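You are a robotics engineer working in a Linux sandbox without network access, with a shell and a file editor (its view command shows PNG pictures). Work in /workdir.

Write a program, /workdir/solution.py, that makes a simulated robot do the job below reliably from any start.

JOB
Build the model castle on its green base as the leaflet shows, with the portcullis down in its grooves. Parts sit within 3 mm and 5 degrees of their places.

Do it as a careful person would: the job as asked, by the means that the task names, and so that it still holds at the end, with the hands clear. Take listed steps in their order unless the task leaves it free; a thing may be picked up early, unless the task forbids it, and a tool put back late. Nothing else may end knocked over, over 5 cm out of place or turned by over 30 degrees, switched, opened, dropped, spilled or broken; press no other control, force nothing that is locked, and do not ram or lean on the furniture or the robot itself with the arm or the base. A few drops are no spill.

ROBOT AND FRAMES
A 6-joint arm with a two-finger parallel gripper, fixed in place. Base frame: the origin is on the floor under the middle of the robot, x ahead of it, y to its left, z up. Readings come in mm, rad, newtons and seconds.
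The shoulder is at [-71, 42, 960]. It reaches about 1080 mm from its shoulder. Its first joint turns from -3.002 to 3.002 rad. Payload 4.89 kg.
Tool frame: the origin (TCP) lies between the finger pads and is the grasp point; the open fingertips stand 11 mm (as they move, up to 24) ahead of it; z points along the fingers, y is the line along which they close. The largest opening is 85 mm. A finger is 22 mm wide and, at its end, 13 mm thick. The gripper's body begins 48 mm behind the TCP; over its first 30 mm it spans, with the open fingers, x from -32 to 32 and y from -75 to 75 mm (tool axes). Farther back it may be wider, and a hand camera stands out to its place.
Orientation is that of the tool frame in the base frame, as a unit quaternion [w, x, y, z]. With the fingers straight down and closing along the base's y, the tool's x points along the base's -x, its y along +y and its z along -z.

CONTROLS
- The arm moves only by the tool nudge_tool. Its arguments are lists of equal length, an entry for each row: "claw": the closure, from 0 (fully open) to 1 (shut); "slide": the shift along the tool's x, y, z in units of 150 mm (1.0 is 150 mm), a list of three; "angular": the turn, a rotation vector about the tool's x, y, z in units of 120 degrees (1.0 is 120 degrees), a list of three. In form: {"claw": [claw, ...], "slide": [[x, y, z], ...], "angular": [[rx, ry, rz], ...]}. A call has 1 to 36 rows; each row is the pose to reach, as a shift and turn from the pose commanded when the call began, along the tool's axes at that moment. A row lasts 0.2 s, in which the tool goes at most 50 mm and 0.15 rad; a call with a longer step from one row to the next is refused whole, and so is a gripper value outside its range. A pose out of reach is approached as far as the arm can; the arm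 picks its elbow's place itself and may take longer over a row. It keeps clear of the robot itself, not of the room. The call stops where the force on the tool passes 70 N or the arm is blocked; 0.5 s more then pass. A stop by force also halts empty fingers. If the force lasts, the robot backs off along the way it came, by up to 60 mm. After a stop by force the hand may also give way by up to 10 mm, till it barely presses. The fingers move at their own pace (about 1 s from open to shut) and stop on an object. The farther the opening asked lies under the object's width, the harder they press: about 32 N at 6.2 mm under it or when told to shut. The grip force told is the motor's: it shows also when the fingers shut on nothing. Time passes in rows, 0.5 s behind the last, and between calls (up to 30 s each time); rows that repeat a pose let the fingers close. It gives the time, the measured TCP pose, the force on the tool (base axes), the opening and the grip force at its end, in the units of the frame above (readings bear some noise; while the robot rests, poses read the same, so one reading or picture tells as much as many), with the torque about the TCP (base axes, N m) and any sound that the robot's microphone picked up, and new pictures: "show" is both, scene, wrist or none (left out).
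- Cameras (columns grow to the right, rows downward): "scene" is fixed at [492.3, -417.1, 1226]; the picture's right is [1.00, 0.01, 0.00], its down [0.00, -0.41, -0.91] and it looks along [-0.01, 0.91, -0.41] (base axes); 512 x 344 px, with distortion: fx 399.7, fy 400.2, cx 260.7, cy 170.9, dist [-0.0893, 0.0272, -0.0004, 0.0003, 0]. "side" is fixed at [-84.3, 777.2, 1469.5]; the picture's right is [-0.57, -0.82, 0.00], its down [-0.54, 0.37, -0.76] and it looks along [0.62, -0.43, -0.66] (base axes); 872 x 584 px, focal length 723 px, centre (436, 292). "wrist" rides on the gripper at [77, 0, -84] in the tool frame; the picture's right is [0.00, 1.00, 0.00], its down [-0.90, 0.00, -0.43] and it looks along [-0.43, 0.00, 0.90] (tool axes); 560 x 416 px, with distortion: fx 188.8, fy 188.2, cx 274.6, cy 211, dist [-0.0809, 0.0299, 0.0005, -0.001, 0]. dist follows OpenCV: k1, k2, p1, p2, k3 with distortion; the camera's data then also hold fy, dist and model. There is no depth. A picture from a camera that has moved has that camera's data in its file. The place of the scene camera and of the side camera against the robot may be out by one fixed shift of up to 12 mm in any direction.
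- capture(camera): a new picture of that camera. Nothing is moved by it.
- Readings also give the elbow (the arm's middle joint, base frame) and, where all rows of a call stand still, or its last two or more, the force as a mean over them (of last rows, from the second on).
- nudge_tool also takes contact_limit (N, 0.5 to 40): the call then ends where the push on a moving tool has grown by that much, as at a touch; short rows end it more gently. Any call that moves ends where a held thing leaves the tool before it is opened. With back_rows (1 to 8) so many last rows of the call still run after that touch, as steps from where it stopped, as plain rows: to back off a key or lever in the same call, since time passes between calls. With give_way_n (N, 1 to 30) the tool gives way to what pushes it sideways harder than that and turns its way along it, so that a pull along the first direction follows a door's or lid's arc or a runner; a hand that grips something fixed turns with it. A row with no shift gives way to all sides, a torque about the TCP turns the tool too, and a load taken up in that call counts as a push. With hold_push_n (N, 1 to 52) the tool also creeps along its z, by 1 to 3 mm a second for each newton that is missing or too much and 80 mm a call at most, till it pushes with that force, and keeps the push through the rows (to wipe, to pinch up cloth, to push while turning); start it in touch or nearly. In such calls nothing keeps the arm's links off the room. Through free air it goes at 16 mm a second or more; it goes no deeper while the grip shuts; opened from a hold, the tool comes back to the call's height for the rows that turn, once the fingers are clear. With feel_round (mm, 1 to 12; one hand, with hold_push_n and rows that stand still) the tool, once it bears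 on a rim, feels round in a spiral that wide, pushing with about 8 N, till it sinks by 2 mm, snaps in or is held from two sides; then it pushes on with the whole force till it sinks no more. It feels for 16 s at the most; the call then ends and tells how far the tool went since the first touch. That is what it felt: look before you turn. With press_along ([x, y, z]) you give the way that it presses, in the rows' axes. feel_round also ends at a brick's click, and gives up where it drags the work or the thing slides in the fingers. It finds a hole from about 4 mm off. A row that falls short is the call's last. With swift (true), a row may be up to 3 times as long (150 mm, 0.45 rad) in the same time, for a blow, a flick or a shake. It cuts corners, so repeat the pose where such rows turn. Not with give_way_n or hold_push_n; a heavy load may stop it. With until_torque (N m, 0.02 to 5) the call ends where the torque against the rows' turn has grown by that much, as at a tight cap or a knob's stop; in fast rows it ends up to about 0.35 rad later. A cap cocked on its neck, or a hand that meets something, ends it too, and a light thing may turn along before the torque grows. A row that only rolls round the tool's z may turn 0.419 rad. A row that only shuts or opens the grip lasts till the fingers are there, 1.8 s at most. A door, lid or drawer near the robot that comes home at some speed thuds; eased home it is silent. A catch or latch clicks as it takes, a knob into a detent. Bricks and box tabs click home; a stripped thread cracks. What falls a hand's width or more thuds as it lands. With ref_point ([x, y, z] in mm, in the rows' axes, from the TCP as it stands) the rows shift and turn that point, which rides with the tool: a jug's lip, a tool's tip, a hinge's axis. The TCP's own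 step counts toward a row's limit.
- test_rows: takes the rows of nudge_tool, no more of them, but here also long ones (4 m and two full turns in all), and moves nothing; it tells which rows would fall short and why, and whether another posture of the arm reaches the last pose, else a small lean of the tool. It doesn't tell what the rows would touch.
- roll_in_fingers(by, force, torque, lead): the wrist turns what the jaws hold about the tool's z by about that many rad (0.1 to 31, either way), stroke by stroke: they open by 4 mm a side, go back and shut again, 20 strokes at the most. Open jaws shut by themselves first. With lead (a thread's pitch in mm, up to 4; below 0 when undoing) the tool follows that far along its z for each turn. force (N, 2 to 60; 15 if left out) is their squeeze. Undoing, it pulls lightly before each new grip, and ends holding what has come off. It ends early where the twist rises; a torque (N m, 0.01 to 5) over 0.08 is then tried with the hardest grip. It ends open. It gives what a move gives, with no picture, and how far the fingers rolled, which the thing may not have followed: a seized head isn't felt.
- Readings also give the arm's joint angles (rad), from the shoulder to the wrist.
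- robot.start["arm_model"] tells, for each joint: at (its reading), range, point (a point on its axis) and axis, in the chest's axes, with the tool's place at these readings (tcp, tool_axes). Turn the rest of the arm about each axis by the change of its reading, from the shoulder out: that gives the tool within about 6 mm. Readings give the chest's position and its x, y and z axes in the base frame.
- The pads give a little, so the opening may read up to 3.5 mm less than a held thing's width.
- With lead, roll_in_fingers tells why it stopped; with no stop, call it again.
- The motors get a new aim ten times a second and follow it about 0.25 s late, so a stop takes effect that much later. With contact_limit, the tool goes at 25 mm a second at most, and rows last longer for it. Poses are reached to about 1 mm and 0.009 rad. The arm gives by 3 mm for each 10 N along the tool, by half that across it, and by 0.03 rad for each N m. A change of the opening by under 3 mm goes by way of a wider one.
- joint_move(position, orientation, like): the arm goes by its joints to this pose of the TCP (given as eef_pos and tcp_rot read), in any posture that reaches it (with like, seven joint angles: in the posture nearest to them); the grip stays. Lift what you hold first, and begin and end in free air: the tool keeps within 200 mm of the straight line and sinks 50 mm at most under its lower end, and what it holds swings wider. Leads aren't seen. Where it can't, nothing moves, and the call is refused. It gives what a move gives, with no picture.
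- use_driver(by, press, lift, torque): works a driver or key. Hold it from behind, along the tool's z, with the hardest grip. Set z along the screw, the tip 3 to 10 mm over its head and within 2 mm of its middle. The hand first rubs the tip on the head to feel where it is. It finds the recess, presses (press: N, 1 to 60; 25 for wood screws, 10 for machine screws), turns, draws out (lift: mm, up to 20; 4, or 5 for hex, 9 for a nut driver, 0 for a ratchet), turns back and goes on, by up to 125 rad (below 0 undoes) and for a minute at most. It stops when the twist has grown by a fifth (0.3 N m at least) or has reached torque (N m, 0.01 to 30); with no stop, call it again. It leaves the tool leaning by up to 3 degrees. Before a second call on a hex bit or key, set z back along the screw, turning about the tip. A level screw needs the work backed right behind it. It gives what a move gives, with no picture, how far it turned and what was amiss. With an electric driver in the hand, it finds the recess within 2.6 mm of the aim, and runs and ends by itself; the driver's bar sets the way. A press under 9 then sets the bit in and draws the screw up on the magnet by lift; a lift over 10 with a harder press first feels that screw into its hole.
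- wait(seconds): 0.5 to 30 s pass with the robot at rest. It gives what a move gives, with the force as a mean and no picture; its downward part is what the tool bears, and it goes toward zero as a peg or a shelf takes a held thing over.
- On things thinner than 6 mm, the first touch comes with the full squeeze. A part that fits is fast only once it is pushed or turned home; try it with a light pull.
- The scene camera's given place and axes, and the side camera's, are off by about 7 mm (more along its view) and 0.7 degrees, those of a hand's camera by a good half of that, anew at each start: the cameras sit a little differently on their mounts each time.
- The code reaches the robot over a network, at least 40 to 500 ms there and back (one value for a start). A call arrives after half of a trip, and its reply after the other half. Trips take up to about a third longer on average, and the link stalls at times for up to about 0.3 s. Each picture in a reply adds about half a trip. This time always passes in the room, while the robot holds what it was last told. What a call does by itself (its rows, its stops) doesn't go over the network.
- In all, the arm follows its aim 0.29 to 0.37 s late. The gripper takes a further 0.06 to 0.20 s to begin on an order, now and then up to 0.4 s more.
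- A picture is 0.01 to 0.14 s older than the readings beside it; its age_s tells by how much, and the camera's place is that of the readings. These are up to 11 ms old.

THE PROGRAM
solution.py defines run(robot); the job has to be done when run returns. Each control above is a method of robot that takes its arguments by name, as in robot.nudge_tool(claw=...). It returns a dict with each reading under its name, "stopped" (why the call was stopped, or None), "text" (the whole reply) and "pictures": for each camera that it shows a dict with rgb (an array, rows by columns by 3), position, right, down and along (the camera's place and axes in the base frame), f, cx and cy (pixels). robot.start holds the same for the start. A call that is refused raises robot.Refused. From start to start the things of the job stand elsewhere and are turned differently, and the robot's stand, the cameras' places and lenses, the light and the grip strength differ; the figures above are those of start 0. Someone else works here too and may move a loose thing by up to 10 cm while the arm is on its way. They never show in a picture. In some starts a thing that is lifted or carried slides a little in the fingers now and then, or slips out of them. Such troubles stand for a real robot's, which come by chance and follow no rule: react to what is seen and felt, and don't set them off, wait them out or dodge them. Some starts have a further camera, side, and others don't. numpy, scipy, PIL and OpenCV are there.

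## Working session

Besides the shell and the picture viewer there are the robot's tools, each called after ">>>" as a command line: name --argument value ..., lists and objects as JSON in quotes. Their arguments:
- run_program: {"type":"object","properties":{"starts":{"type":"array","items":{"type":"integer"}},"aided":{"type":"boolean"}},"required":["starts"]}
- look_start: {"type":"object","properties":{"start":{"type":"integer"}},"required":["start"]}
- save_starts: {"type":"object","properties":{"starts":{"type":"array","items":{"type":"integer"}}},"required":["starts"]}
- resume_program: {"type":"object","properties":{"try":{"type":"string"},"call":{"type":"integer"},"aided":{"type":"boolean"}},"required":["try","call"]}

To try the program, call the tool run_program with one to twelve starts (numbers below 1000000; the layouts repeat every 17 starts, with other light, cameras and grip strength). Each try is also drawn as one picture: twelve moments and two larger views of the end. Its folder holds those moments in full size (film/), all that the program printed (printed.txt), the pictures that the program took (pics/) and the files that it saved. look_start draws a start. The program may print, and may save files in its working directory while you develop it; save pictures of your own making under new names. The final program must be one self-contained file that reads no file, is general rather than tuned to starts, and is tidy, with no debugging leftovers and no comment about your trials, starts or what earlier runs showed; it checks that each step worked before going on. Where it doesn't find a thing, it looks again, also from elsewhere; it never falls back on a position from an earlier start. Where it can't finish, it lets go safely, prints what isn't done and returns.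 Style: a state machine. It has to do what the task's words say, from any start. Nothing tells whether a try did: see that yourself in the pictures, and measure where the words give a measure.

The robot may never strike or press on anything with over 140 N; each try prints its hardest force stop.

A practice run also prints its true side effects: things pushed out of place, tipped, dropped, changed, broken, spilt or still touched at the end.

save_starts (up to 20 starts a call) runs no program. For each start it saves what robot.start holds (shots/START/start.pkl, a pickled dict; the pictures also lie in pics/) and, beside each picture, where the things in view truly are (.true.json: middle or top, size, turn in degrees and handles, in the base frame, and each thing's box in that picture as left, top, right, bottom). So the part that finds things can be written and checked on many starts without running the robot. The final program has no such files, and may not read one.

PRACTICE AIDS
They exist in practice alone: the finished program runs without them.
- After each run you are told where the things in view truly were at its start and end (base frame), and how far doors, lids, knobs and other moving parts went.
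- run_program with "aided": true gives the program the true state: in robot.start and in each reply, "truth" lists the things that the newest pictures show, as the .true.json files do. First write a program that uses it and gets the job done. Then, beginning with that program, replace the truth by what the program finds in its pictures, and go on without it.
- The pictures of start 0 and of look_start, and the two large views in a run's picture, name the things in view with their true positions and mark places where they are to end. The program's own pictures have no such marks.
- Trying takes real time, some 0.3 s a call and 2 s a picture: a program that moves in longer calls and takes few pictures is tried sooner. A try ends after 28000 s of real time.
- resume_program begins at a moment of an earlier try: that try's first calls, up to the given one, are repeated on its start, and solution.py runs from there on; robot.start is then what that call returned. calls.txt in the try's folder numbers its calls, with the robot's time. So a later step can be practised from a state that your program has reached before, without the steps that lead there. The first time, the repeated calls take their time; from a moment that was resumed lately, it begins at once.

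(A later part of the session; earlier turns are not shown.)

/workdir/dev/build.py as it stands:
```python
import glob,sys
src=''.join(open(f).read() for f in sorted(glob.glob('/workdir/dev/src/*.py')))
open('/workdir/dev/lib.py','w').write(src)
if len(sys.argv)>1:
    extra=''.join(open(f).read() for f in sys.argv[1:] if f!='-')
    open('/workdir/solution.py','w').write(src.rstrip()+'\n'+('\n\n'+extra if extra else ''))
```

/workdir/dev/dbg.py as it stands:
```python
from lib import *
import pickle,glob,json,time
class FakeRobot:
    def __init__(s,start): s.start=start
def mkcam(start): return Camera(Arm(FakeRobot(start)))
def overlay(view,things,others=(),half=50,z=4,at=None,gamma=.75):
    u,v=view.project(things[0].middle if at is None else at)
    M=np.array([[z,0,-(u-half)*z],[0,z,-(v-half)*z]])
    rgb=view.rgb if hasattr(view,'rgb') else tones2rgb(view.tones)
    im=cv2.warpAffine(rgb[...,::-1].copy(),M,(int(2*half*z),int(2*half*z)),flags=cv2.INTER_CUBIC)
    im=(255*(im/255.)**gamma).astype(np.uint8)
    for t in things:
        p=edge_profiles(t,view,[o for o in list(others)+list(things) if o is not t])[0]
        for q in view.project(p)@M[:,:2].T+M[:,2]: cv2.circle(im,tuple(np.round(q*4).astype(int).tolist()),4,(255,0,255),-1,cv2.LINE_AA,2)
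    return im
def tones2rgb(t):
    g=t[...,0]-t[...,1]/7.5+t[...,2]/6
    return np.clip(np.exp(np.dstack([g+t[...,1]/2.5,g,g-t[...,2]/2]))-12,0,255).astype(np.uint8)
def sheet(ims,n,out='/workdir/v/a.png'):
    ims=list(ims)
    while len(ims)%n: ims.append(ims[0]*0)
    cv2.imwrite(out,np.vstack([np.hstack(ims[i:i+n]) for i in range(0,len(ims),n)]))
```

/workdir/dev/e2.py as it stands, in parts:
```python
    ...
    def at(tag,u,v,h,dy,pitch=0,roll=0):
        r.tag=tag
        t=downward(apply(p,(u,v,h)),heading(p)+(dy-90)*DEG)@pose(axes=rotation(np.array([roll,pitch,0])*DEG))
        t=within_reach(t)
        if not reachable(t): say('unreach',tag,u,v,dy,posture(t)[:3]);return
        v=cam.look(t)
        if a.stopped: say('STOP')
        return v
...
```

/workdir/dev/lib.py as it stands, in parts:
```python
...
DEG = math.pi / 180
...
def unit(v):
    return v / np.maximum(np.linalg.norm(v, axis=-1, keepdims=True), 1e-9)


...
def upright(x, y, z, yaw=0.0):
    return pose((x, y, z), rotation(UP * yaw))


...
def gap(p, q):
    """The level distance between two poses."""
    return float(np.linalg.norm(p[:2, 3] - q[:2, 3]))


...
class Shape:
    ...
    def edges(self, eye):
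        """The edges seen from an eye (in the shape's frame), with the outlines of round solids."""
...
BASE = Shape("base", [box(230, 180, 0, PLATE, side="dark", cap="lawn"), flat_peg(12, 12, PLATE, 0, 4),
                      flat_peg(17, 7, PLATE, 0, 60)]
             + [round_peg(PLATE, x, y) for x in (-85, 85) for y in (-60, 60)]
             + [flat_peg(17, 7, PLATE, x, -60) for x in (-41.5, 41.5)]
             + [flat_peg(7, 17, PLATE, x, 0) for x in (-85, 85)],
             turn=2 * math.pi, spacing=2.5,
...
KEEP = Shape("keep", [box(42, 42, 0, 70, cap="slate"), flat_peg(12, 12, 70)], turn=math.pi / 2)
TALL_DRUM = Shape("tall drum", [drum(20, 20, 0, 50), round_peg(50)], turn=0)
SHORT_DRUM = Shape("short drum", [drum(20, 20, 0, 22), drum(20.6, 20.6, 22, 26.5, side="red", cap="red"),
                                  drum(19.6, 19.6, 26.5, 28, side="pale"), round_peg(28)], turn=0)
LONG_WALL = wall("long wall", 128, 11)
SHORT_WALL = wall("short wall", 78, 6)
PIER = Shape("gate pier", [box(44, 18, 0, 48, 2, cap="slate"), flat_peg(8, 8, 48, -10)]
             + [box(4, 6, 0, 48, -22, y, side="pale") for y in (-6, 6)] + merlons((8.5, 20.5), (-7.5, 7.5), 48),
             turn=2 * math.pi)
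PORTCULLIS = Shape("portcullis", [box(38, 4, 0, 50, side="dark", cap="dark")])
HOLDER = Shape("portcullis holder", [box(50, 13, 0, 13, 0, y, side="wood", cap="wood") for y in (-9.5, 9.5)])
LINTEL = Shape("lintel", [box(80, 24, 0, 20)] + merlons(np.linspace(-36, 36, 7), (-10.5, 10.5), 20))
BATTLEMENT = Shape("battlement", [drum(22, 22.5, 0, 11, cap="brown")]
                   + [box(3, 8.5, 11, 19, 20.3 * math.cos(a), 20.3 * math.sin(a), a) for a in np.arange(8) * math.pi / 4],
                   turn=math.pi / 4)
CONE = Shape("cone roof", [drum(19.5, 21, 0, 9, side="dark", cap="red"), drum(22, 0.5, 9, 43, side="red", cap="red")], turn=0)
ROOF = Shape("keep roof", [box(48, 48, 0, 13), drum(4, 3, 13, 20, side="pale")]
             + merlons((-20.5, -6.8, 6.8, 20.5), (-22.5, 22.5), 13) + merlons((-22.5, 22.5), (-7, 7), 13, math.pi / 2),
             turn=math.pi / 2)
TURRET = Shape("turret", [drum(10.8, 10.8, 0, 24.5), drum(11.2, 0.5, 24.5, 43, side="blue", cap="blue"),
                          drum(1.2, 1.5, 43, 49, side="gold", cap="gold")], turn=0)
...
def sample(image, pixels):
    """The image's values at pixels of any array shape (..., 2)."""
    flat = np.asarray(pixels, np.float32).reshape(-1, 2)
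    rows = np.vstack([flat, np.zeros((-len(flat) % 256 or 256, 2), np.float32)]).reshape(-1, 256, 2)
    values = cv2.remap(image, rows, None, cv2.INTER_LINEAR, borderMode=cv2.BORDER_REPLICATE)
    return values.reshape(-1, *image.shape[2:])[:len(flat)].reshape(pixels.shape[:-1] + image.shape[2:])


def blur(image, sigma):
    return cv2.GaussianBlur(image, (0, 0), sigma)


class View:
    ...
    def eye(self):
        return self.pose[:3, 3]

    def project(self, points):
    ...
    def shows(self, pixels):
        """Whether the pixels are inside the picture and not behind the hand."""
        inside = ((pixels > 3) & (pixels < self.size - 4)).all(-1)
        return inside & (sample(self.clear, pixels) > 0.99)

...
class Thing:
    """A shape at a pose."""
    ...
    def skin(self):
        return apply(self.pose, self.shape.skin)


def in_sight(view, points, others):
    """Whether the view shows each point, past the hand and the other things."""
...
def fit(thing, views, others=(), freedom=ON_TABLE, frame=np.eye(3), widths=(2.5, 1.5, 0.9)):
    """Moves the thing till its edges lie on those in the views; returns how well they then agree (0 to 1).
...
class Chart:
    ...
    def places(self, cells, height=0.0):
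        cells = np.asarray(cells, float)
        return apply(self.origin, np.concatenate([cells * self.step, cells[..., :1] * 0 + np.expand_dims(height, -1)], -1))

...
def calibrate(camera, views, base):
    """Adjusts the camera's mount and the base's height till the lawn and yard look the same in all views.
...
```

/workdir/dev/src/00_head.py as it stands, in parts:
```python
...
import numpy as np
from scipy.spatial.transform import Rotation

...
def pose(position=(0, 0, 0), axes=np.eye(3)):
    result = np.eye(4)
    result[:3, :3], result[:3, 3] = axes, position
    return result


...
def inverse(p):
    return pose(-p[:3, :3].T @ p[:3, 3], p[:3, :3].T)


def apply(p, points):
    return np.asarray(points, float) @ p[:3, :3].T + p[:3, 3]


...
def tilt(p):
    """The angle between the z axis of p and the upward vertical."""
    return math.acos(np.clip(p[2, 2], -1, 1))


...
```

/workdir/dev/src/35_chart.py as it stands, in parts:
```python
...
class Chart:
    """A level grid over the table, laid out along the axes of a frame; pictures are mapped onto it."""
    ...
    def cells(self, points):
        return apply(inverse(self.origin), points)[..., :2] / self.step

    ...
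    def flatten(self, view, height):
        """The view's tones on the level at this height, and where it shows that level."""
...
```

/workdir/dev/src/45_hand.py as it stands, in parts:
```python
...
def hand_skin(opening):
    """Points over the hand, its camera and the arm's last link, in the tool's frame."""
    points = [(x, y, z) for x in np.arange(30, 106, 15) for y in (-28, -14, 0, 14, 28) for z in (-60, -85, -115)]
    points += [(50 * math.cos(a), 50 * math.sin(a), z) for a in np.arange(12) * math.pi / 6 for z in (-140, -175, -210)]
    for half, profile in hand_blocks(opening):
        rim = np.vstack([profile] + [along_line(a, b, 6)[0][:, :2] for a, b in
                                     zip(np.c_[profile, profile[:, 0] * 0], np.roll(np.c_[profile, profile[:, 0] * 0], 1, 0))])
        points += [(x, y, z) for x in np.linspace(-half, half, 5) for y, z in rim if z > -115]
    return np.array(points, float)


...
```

View /workdir/v/a.png

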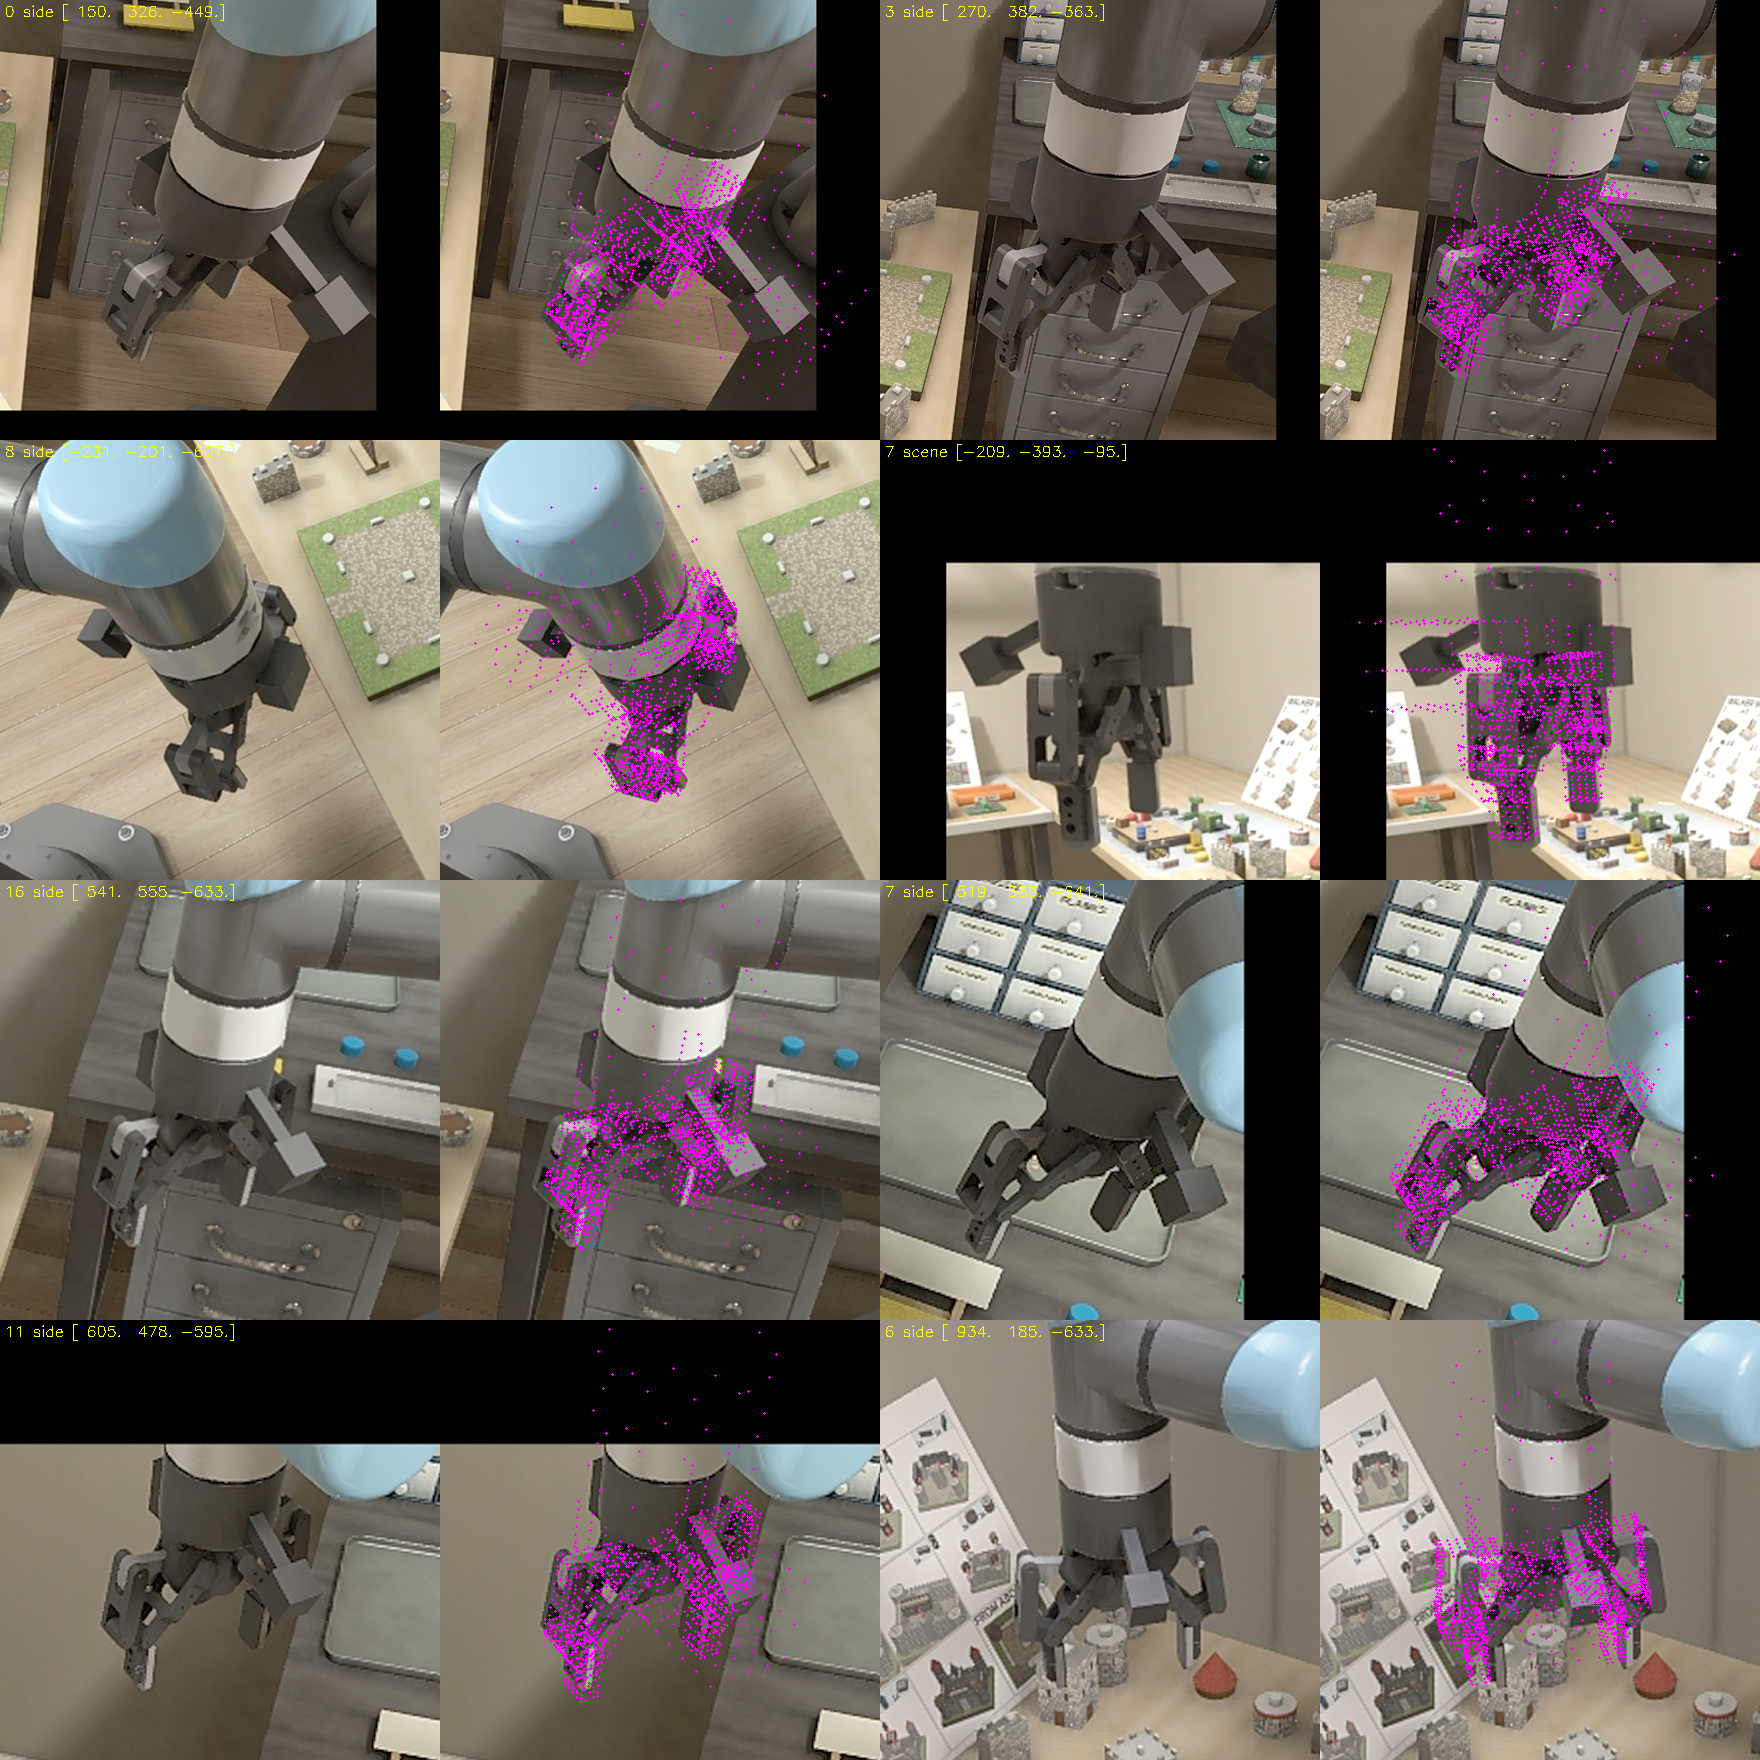

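```bash
cd /workdir/dev; python3 - <<'E'
s=open('src/45_hand.py').read()
s=s.replace('''    points = [(x, y, z) for x in np.arange(30, 106, 15) for y in (-28, -14, 0, 14, 28) for z in (-60, -85, -115)]
''','''    points = [(x, y, z) for x in (-64, -50, 50, 68, 85, 102) for y in (-18, 0, 18) for z in (-72, -95, -118)]
''')
open('src/45_hand.py','w').write(s)
E
cat >> src/35_chart.py <<'E'
def edge_plane(chart, views, height):
    """The edges on which the views agree at one height: a vector at twice the angle of each edge's normal."""
    total = np.zeros((*chart.size[::-1], 3), np.float32)
    for view in views:
        tones, shown = chart.flatten(view, height)
        left, top, width, depth = cv2.boundingRect(shown.astype(np.uint8))
        if min(width, depth) < 8:
            continue
        crop = np.s_[top:top + depth, left:left + width]
        dx, dy = (cv2.Sobel(tones[crop], -1, *order, scale=1 / 8) for order in ((1, 0), (0, 1)))
        xx, yy, xy = (cv2.transform(a * b, np.ones((1, 3))) for a, b in ((dx, dx), (dy, dy), (dx, dy)))
        energy = xx + yy
        column, row = chart.cells(view.eye)
        aside = np.add.outer((np.arange(top, top + depth, dtype=np.float32) - np.float32(row)) ** 2,
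                             (np.arange(left, left + width, dtype=np.float32) - np.float32(column)) ** 2)
        above = float(max(view.eye[2] - chart.origin[2, 3] - height, 30) / chart.step)
        weight = shown[crop] / (1 + (aside / above ** 2) ** 2)
        scale = weight / (0.6 * energy + 0.6 * cv2.blur(energy, (7, 7)) + 0.022 ** 2)
        total[crop] += cv2.merge([(xx - yy) * scale, 2 * xy * scale, weight])
    return total[..., :2] / (total[..., 2:] + 0.5)


E
python3 build.py; cat >> dbg.py <<'E'
def load(s,run='009'):
    import os
    L=pickle.load(open(f'/workdir/runs/{run}_start{s}/log.pkl','rb'));cam=mkcam(L[0][1]);f=f'/workdir/dev/c_{run}_{s}.pkl'
    def mk(r): v=cam.view(r);v.rgb=r['pictures']['wrist']['rgb'];return v
    if not os.path.exists(f):
        V=[mk(r) for t,r in L if t=='cal'];tr=L[0][1]['truth'][0]
        b=Thing(BASE,upright(*tr['centre'][:2],740,tr['yaw']*DEG));calibrate(cam,V,b);fit(b,V);pickle.dump((cam.mount,b.pose),open(f,'wb'))
    cam.mount,p=pickle.load(open(f,'rb'))
    return L,cam,Thing(BASE,p),[mk(r) for t,r in L if t=='sur'],[mk(r) for t,r in L if t in('cal','high')]
E
cat > t8.py <<'E'
from dbg import *
import sys
L,cam,b,V,C=load(int(sys.argv[1]))
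ch=Chart(b.pose,(-500,-170),(400,450),1.5)
t0=time.time();H=np.arange(0,200,4);E=np.array([np.linalg.norm(edge_plane(ch,V,h),axis=-1) for h in H]);print(time.time()-t0)
ims=[cv2.cvtColor(np.clip(E[i]*255,0,255).astype(np.uint8),cv2.COLOR_GRAY2BGR) for i in (0,5,10,12)]
S=np.array([blur(e**2,2) for e in E]);best=S.max(0);h=H[S.argmax(0)]
im=cv2.applyColorMap((h*1.25).astype(np.uint8),cv2.COLORMAP_TURBO);im[best<.12]=0
m=[ch.flatten(v,30) for v in V];o=sum(t*s[...,None] for t,s in m)/(sum(s for t,s in m)[...,None]+1e-3)
sheet([i[::-1] for i in ims+[im,tones2rgb(o)[...,::-1]]],3)
E
python3 t8.py 19
```

```text
13.592057228088379
```

View /workdir/v/a.png

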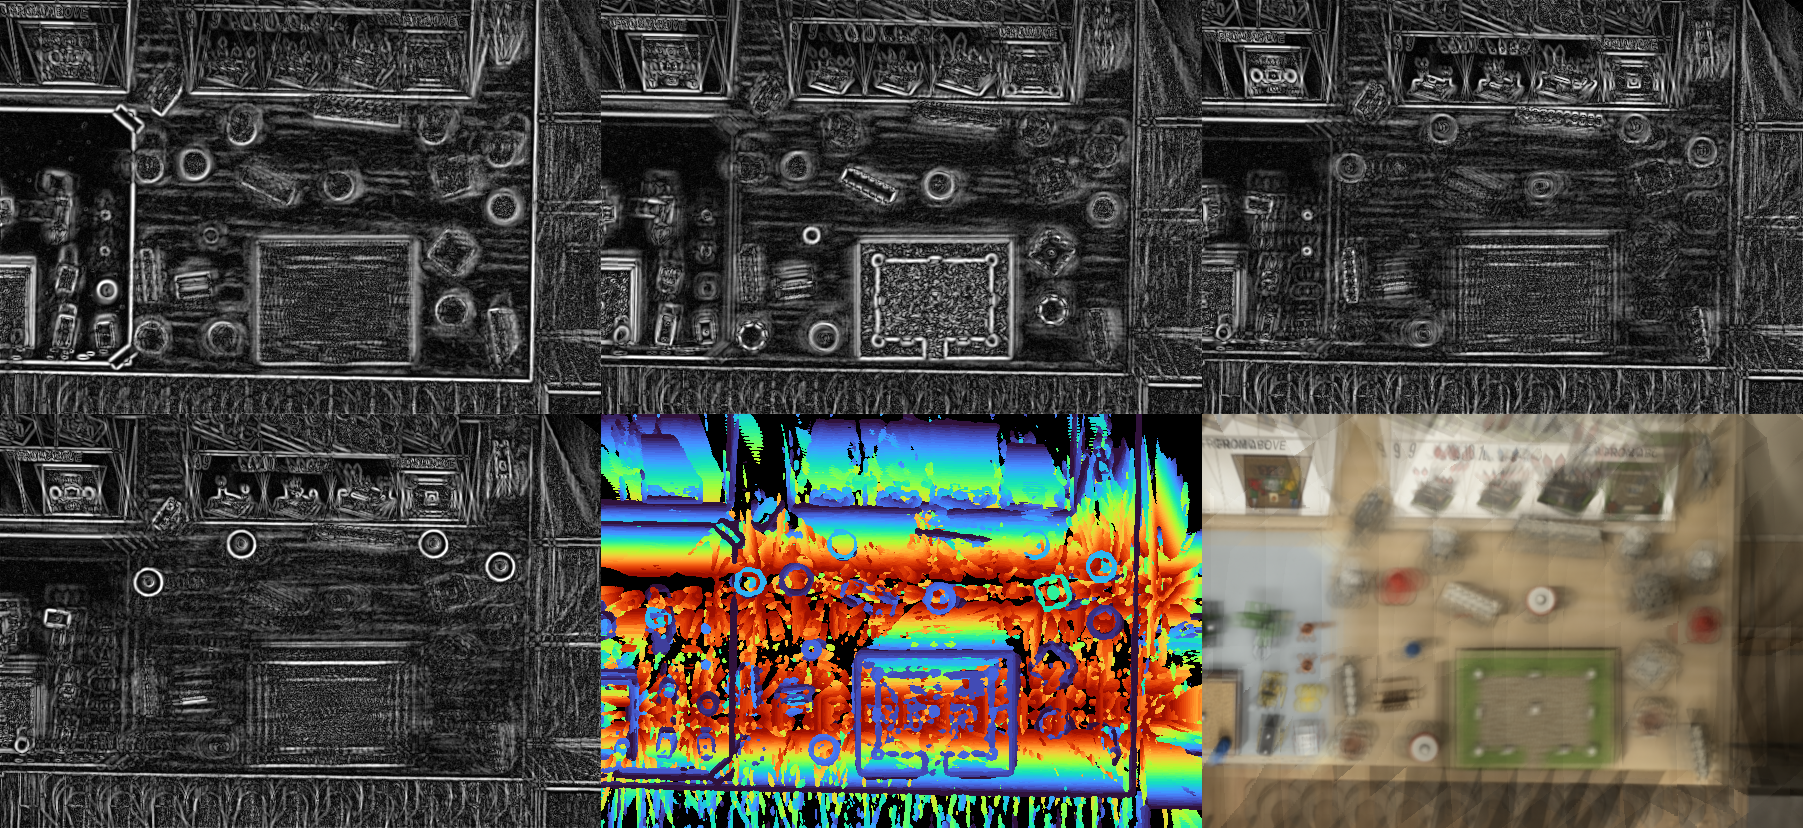

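```bash
cd /workdir/dev; cat > src/55_find.py <<'E'
# ---------------------------------------------------------------- finding parts

def outline_from_above(shape, rest):
    """The level edges of a resting shape that show from overhead: points, edge vectors and weights."""
    points, ways, weights = shape.edges(apply(inverse(rest), (0.1, 0.2, 5000)))
    points, ways = apply(rest, points), ways @ rest[:3, :3].T
    weights = weights * np.hypot(ways[:, 0], ways[:, 1]) ** 2 * np.where(points[:, 2] < 1.5, 0.25, 1)
    keep = weights > 0.1
    return points[keep], 2 * np.arctan2(ways[keep, 1], ways[keep, 0]) + math.pi, weights[keep]


class Scan:
    """Scores every place and turn of a shape against the edges that several views agree on."""

    def __init__(self, chart, views):
        self.chart, self.views, self.spectra = chart, views, {}
        self.size = tuple(cv2.getOptimalDFTSize(n + 30) for n in chart.size[::-1])

    def spectrum(self, height):
        if height not in self.spectra:
            plane = blur(edge_plane(self.chart, self.views, height), 0.7)
            self.spectra[height] = fft2(plane[..., 0] + np.complex64(1j) * plane[..., 1], self.size)
        return self.spectra[height]

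    def candidates(self, shape, rest, count):
        """The most likely poses for the shape, turned about the vertical from a resting pose."""
        points, angles, weights = outline_from_above(shape, rest)
        heights = (np.round(points[:, 2] / 3) * 3).astype(int)
        levels = sorted(set(heights), key=lambda h: -weights[heights == h].sum())[:5]
        levels = [h for h in levels if weights[heights == h].sum() > 0.08 * weights.sum()] or levels
        period = shape.turn if tilt(rest) < 0.01 else 2 * math.pi
        radius = np.linalg.norm(points[:, :2], axis=1).max()
        yaws = np.linspace(0, period, max(1, round(period * radius / 3)), endpoint=False)
        best, best_yaw = np.zeros((2, *self.chart.size[::-1]), np.float32)
        for yaw in yaws:
            cells = np.round(apply(upright(0, 0, 0, yaw), points)[:, :2] / self.chart.step).astype(int)
            product = 0
            for height in levels:
                kernel, on = np.zeros(self.size, np.complex64), heights == height
                np.add.at(kernel, (cells[on, 1], cells[on, 0]), weights[on] * np.exp(1j * (angles[on] + 2 * yaw)))
                product = product + self.spectrum(height) * fft2(kernel).conj()
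            score = ifft2(product).real[:best.shape[0], :best.shape[1]] / weights[np.isin(heights, levels)].sum()
            best_yaw[score > best] = yaw
            best = np.maximum(best, score)
        found = []
        for _ in range(count):
            _, score, _, cell = cv2.minMaxLoc(best)
            frame = pose(self.chart.places(cell), self.chart.origin[:3, :3])
            found.append((Thing(shape, frame @ upright(0, 0, 0, best_yaw[cell[::-1]]) @ rest), score))
            cv2.circle(best, cell, round(14 / self.chart.step), 0, -1)
        return found


def best_views(thing, views, count=5):
    """The nearest views that show most of the thing."""
    points = thing.skin[::7]
    shown = [view for view in views if view.shows(view.project(points)).mean() > 0.6]
    return sorted(shown, key=lambda view: np.linalg.norm(view.eye - thing.middle))[:count]


E
sed -i 's/^from scipy.spatial.transform import Rotation/from scipy.fft import fft2, ifft2\nfrom scipy.spatial.transform import Rotation/' src/00_head.py
python3 build.py; cat > t9.py <<'E'
from dbg import *
import sys
KIT=[(KEEP,1),(TALL_DRUM,4),(LONG_WALL,1),(SHORT_WALL,2),(PIER,2),(HOLDER,1),(LINTEL,1),(BATTLEMENT,2),(SHORT_DRUM,2),(CONE,2),(ROOF,1),(TURRET,1)]
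for s in sys.argv[1:]:
    L,cam,b,V,C=load(int(s));print('==',s)
    ch=Chart(b.pose,(-500,-170),(400,450),1.5);sc=Scan(ch,V);t0=time.time();R=[]
    for sh,n in KIT:
        c=sc.candidates(sh,np.eye(4),n+5);o=[]
        for t,x in c:
            a=fit(t,best_views(t,V));o.append(f'{x:.2f}/{a:.2f}');R.append((sh.name,t.pose,x,a))
        print(f'{sh.name[:10]:10}',' '.join(o[:n]),'|',' '.join(o[n:n+3]))
    print(time.time()-t0);pickle.dump(R,open(f'cand_{s}.pkl','wb'))
E
python3 t9.py 19 23 25
```

```text
== 19
keep       0.58/0.84 | 0.25/0.53 0.24/0.60 0.23/0.50
tall drum  0.73/0.83 0.65/0.84 0.63/0.81 0.63/0.82 | 0.22/0.50 0.17/0.39 0.17/0.53
long wall  0.20/0.30 | 0.19/0.30 0.19/0.31 0.18/0.31
short wall 0.25/0.71 0.21/0.30 | 0.19/0.30 0.19/0.30 0.19/0.30
gate pier  0.28/0.45 0.27/0.45 | 0.26/0.77 0.26/0.41 0.26/0.71
portcullis 0.51/0.76 | 0.39/0.53 0.34/0.54 0.32/0.47
lintel     0.24/0.73 | 0.19/0.59 0.17/0.62 0.17/0.60
battlement 0.46/0.71 0.43/0.72 | 0.30/0.70 0.28/0.68 0.27/0.56
short drum 0.76/0.84 0.74/0.83 | 0.33/0.62 0.29/0.55 0.28/0.54
cone roof  0.86/0.91 0.79/0.91 | 0.44/0.71 0.38/0.66 0.37/0.59
keep roof  0.25/0.72 | 0.17/0.51 0.16/0.46 0.15/0.49
turret     0.81/0.84 | 0.49/0.66 0.37/0.63 0.36/0.63
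24.804394006729126
== 23
keep       0.46/0.79 | 0.22/0.56 0.21/0.59 0.20/0.41
tall drum  0.69/0.86 0.67/0.88 0.67/0.86 0.67/0.84 | 0.20/0.51 0.18/0.52 0.18/0.55
long wall  0.18/0.75 | 0.17/0.41 0.16/0.50 0.16/0.42
short wall 0.25/0.77 0.25/0.78 | 0.20/0.64 0.19/0.61 0.19/0.47
gate pier  0.27/0.79 0.27/0.79 | 0.21/0.41 0.20/0.47 0.19/0.36
portcullis 0.37/0.73 | 0.33/0.50 0.33/0.53 0.32/0.52
lintel     0.25/0.77 | 0.17/0.49 0.17/0.60 0.16/0.62
battlement 0.47/0.71 0.46/0.70 | 0.28/0.73 0.27/0.72 0.26/0.55
short drum 0.74/0.86 0.70/0.85 | 0.29/0.62 0.29/0.59 0.28/0.56
cone roof  0.84/0.92 0.81/0.92 | 0.38/0.72 0.38/0.69 0.33/0.59
keep roof  0.25/0.79 | 0.15/0.59 0.14/0.45 0.14/0.35
turret     0.85/0.88 | 0.46/0.64 0.39/0.63 0.35/0.72
24.886615753173828
== 25
keep       0.58/0.84 | 0.23/0.56 0.23/0.47 0.21/0.51
tall drum  0.76/0.86 0.72/0.85 0.67/0.82 0.66/0.84 | 0.27/0.50 0.22/0.51 0.18/0.36
long wall  0.19/0.42 | 0.18/0.68 0.18/0.56 0.18/0.56
short wall 0.28/0.76 0.26/0.74 | 0.24/0.61 0.22/0.67 0.21/0.62
gate pier  0.31/0.79 0.28/0.76 | 0.23/0.55 0.22/0.34 0.21/0.34
portcullis 0.41/0.73 | 0.38/0.67 0.36/0.60 0.34/0.50
lintel     0.29/0.75 | 0.17/0.56 0.16/0.55 0.16/0.56
battlement 0.50/0.73 0.48/0.73 | 0.31/0.73 0.30/0.57 0.28/0.50
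short drum 0.79/0.85 0.69/0.84 | 0.33/0.55 0.32/0.64 0.30/0.52
cone roof  0.89/0.92 0.82/0.92 | 0.42/0.74 0.39/0.59 0.39/0.54
keep roof  0.32/0.76 | 0.15/0.36 0.15/0.56 0.15/0.45
turret     0.80/0.87 | 0.37/0.65 0.35/0.66 0.35/0.75
18.174360990524292
```

```bash
cd /workdir/dev; cat > t10.py <<'E'
from dbg import *
import sys
ims=[]
for s in (18,19,23,24,25,29,31,32):
    L,cam,b,V,C=load(s)
    v=V[13];t=blur(v.tones,.8)
    ring=apply(b.pose,[(x,y,0) for x in np.arange(-280,280,8) for y in np.arange(-100,230,8) if abs(x)>140 or y>115])
    S=np.vstack([sample(w.tones,w.project(ring))[w.shows(w.project(ring))] for w in V]);m=np.median(S,0)
    pg=apply(b.pose,[(x,y,25) for x in(-85,85) for y in(-60,60)]);G=np.median(np.vstack([sample(w.tones,w.project(pg))[w.shows(w.project(pg))] for w in C]),0)
    print(s,m.round(2),G.round(2),np.percentile(S,[10,25,75,90],axis=0).T.round(2).tolist())
    d=t[...,1:]-m[1:];ax=unit(G[1:]-m[1:])/np.linalg.norm(G[1:]-m[1:])
    im=np.dstack([128+(d@ax)*110,128+(d@ax)*110,128+(d@ax)*110+(d@[ax[1],-ax[0]])*110])
    ims+=[v.rgb[:300,40:520,::-1],np.clip(im,0,255).astype(np.uint8)[:300,40:520]]
sheet(ims,4)
E
python3 t10.py
```

```text
18 [4.92 0.33 0.46] [5.27 0.1  0.19] [[4.33, 4.64, 5.14, 5.27], [0.17, 0.28, 0.37, 0.42], [0.27, 0.4, 0.52, 0.57]]
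19 [4.92 0.32 0.49] [5.31 0.1  0.23] [[4.45, 4.72, 5.1, 5.22], [0.17, 0.28, 0.35, 0.4], [0.32, 0.42, 0.55, 0.6]]
23 [4.73 0.3  0.4 ] [5.05 0.09 0.13] [[4.17, 4.47, 4.95, 5.06], [0.17, 0.27, 0.35, 0.41], [0.24, 0.35, 0.46, 0.51]]
24 [4.91 0.38 0.57] [5.14 0.17 0.3 ] [[4.33, 4.65, 5.09, 5.25], [0.23, 0.34, 0.42, 0.47], [0.39, 0.51, 0.63, 0.68]]
25 [5.08 0.43 0.57] [5.38 0.17 0.29] [[4.52, 4.79, 5.24, 5.35], [0.25, 0.38, 0.46, 0.53], [0.38, 0.51, 0.63, 0.68]]
29 [5.   0.34 0.41] [5.34 0.11 0.14] [[4.4, 4.73, 5.17, 5.29], [0.19, 0.31, 0.37, 0.4], [0.25, 0.36, 0.47, 0.51]]
31 [5.   0.3  0.52] [5.43 0.06 0.24] [[4.48, 4.75, 5.2, 5.33], [0.13, 0.25, 0.34, 0.4], [0.32, 0.46, 0.58, 0.63]]
32 [4.94 0.26 0.42] [5.41 0.02 0.15] [[4.36, 4.64, 5.17, 5.29], [0.08, 0.21, 0.3, 0.34], [0.24, 0.35, 0.48, 0.53]]
```

View /workdir/v/a.png

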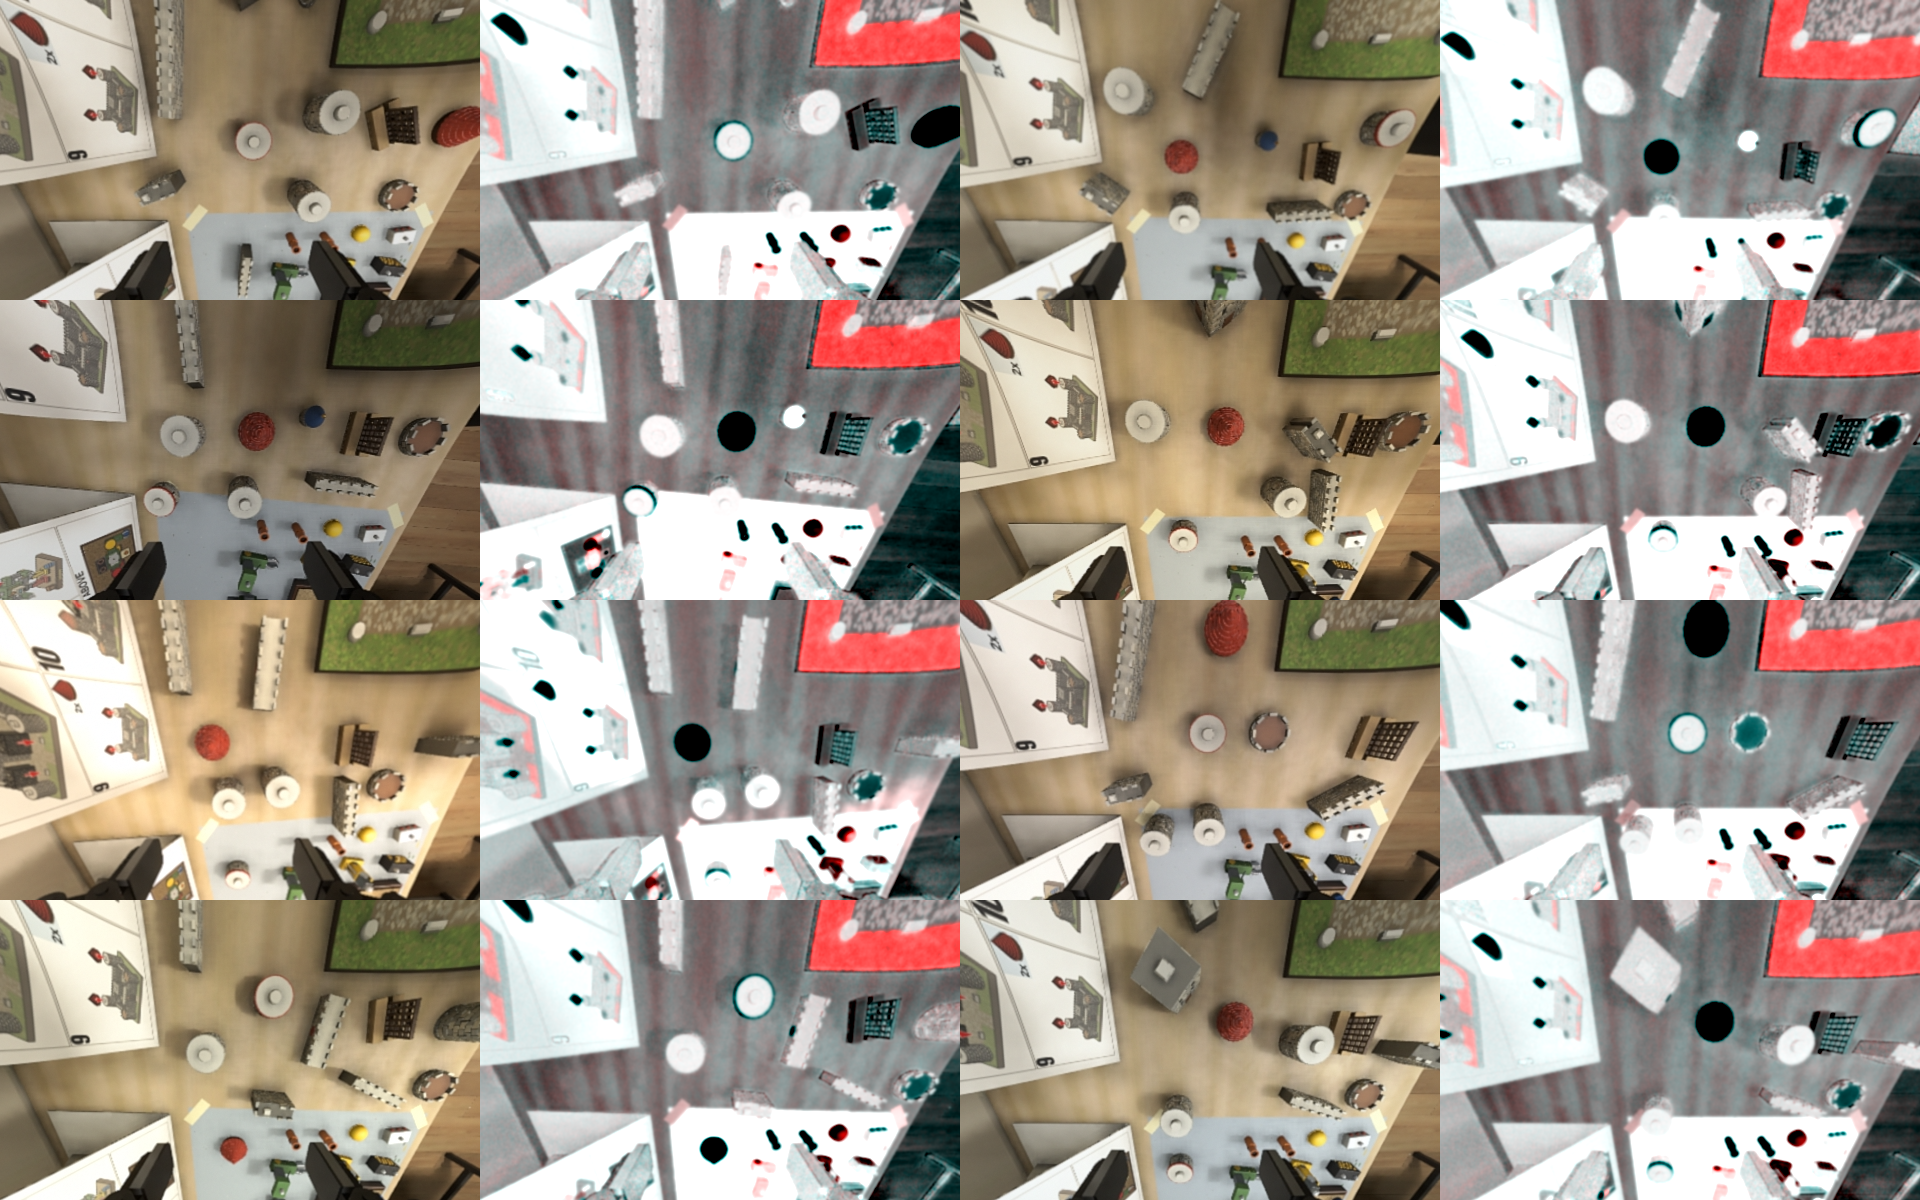

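```bash
cd /workdir/dev; cat > t11.py <<'E'
from dbg import *
import collections
SH={s.name:s for s in (KEEP,TALL_DRUM,LONG_WALL,SHORT_WALL,PIER,HOLDER,LINTEL,BATTLEMENT,SHORT_DRUM,CONE,ROOF,TURRET)}
for s in (19,23,25):
    L,cam,b,V,C=load(s);R=pickle.load(open(f'cand_{s}.pkl','rb'))
    T=[]
    for n,p,x,a in sorted(R,key=lambda r:-r[3]-r[2]/3):
        t=Thing(SH[n],p)
        if a>.7 and all(gap(p,o.pose)>40 for o in T) and gap(p,b.pose)>120:
            T.append(t)
            if t.shape is HOLDER: T.append(Thing(PORTCULLIS,p))
    pg=apply(b.pose,[(x,y,25) for x in(-85,85) for y in(-60,60)]);G=np.median(np.vstack([sample(w.tones,w.project(pg))[w.shows(w.project(pg))] for w in C]),0)
    D=collections.defaultdict(list)
    for t in T+[b]:
        for v in best_views(t,V) if t is not b else C[:4]:
            P=t.skin;N=t.shape.skin_normal@t.pose[:3,:3].T
            ok=((unit(v.eye-P)*N).sum(1)>.3)&in_sight(v,P+.5*N,T)
            c=sample(blur(v.tones,.8),v.project(P))-G
            for m in set(t.shape.skin_material): D[(m,t.shape.name if m in('dark','red') else '')].append(c[ok&(t.shape.skin_material==m)])
    for nm,pts in (('mat',[(x,y,0) for x in range(-480,-330,10) for y in range(150,230,10)]),('paper',[(x,290+y*.5,y*.87) for x in range(-150,150,10) for y in range(10,90,10)]),('table',[(x,y,0) for x in range(-100,100,10) for y in range(100,130,10)])):
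        for v in V:
            q=v.project(apply(b.pose,pts));D[(nm,'')].append((sample(blur(v.tones,.8),q)-G)[v.shows(q)])
    print('==',s,len(T))
    for k,c in sorted(D.items()):
        c=np.vstack(c);print(f'{k[0]:6}{k[1][:8]:9}',len(c),*[np.percentile(c[:,i],[10,50,90]).round(2) for i in range(3)]) if len(c) else 0
E
python3 t11.py
```

```text
== 19 19
blue            739 [-1.23 -0.8  -0.57] [-0.65 -0.1  -0.03] [-0.74 -0.19 -0.12]
dark  cone roo  44 [-1.25 -1.06 -0.93] [0.11 0.21 1.45] [0.14 0.3  0.49]
dark  portcull  242 [-1.94 -1.58 -0.94] [0.3  0.41 0.51] [0.23 0.34 0.48]
gold            62 [-1.02 -0.71 -0.43] [-0.13 -0.03  0.32] [-0.18 -0.1   0.36]
lawn            6137 [-0.82 -0.56 -0.35] [-0.38  0.08  0.19] [0.22 0.37 0.97]
mat             872 [-0.4  -0.09  0.08] [-0.18 -0.17 -0.15] [-0.22 -0.21 -0.16]
pale            4988 [-0.57 -0.25  0.08] [-0.04  0.01  0.08] [-0.06  0.02  0.1 ]
paper           1546 [-0.85 -0.26  0.17] [-0.08  0.01  0.19] [-0.12 -0.    0.23]
red   cone roo  2497 [-1.35 -0.93 -0.56] [0.43 1.58 1.9 ] [0.11 0.23 0.33]
red   short dr  122 [-1.04 -0.6  -0.26] [0.26 0.43 0.81] [0.04 0.13 0.21]
slate           695 [-0.87 -0.57 -0.39] [-0.    0.04  0.07] [-0.03  0.05  0.09]
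stone           3741 [-1.31 -0.73 -0.34] [0.02 0.09 0.21] [0.03 0.12 0.27]
table           600 [-0.63 -0.36 -0.15] [0.19 0.23 0.27] [0.22 0.3  0.38]
wood            350 [-1.17 -0.49 -0.31] [0.29 0.33 0.4 ] [0.34 0.39 0.51]
== 23 22
blue            721 [-1.14 -0.69 -0.47] [-0.7 -0.1  0. ] [-0.76 -0.18 -0.11]
brown           352 [-1.18 -0.73 -0.55] [0.24 0.58 0.7 ] [0.15 0.26 0.38]
dark  cone roo  40 [-1.39 -1.09 -0.92] [0.15 0.47 1.43] [0.19 0.42 0.59]
dark  portcull  224 [-1.98 -1.52 -0.86] [0.3  0.43 0.53] [0.16 0.31 0.46]
gold            57 [-0.84 -0.69 -0.44] [-0.24 -0.03  0.2 ] [-0.43 -0.12  0.16]
lawn            6132 [-1.07 -0.64 -0.35] [-0.38  0.09  0.22] [0.23 0.38 0.98]
mat             901 [-0.91 -0.11  0.08] [-0.58 -0.18 -0.16] [-0.18 -0.17  0.52]
pale            5726 [-0.61 -0.16  0.17] [-0.05  0.02  0.11] [-0.03  0.05  0.13]
paper           1452 [-0.74 -0.06  0.26] [-0.07  0.02  0.21] [-0.07  0.    0.28]
red   cone roo  2427 [-1.38 -0.84 -0.37] [0.48 1.63 1.93] [0.16 0.26 0.37]
red   short dr  134 [-1.19 -0.63 -0.19] [0.32 0.71 1.17] [0.05 0.16 0.28]
slate           698 [-1.02 -0.56 -0.39] [0.01 0.04 0.08] [0.03 0.05 0.12]
stone           4911 [-1.29 -0.67 -0.29] [0.04 0.1  0.22] [0.06 0.14 0.27]
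table           645 [-0.64 -0.27 -0.06] [0.18 0.21 0.25] [0.22 0.31 0.38]
wood            355 [-1.4  -0.46 -0.03] [0.28 0.33 0.5 ] [0.35 0.41 0.66]
== 25 20
blue            745 [-1.06 -0.63 -0.44] [-0.6  -0.09  0.03] [-0.73 -0.19 -0.11]
dark  cone roo  36 [-1.28 -1.1  -0.79] [0.22 0.77 1.38] [0.27 0.52 0.58]
dark  portcull  229 [-1.54 -1.31 -0.72] [0.34 0.42 0.5 ] [0.15 0.27 0.41]
gold            66 [-0.66 -0.53 -0.21] [-0.11  0.03  0.38] [-0.17 -0.13  0.49]
lawn            6100 [-1.04 -0.66 -0.37] [-0.33  0.13  0.24] [0.23 0.35 0.98]
mat             820 [-0.22 -0.01  0.11] [-0.13 -0.12  0.02] [-0.19 -0.17 -0.04]
pale            5033 [-0.43 -0.04  0.12] [-0.08  0.03  0.1 ] [-0.07  0.01  0.1 ]
paper           1489 [-0.87 -0.12  0.19] [-0.17  0.03  0.22] [-0.25 -0.01  0.26]
red   cone roo  2421 [-1.17 -0.78 -0.44] [0.51 1.65 1.95] [0.16 0.27 0.36]
red   short dr  127 [-0.92 -0.45 -0.07] [0.18 0.55 0.86] [-0.06  0.08  0.16]
slate           698 [-0.89 -0.7  -0.31] [0.05 0.08 0.11] [0.02 0.06 0.1 ]
stone           4435 [-1.24 -0.69 -0.3 ] [0.06 0.14 0.25] [0.04 0.14 0.26]
table           544 [-0.51 -0.32 -0.1 ] [0.22 0.25 0.28] [0.26 0.32 0.39]
wood            364 [-1.24 -0.48 -0.06] [0.28 0.37 0.56] [0.35 0.41 0.68]
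```

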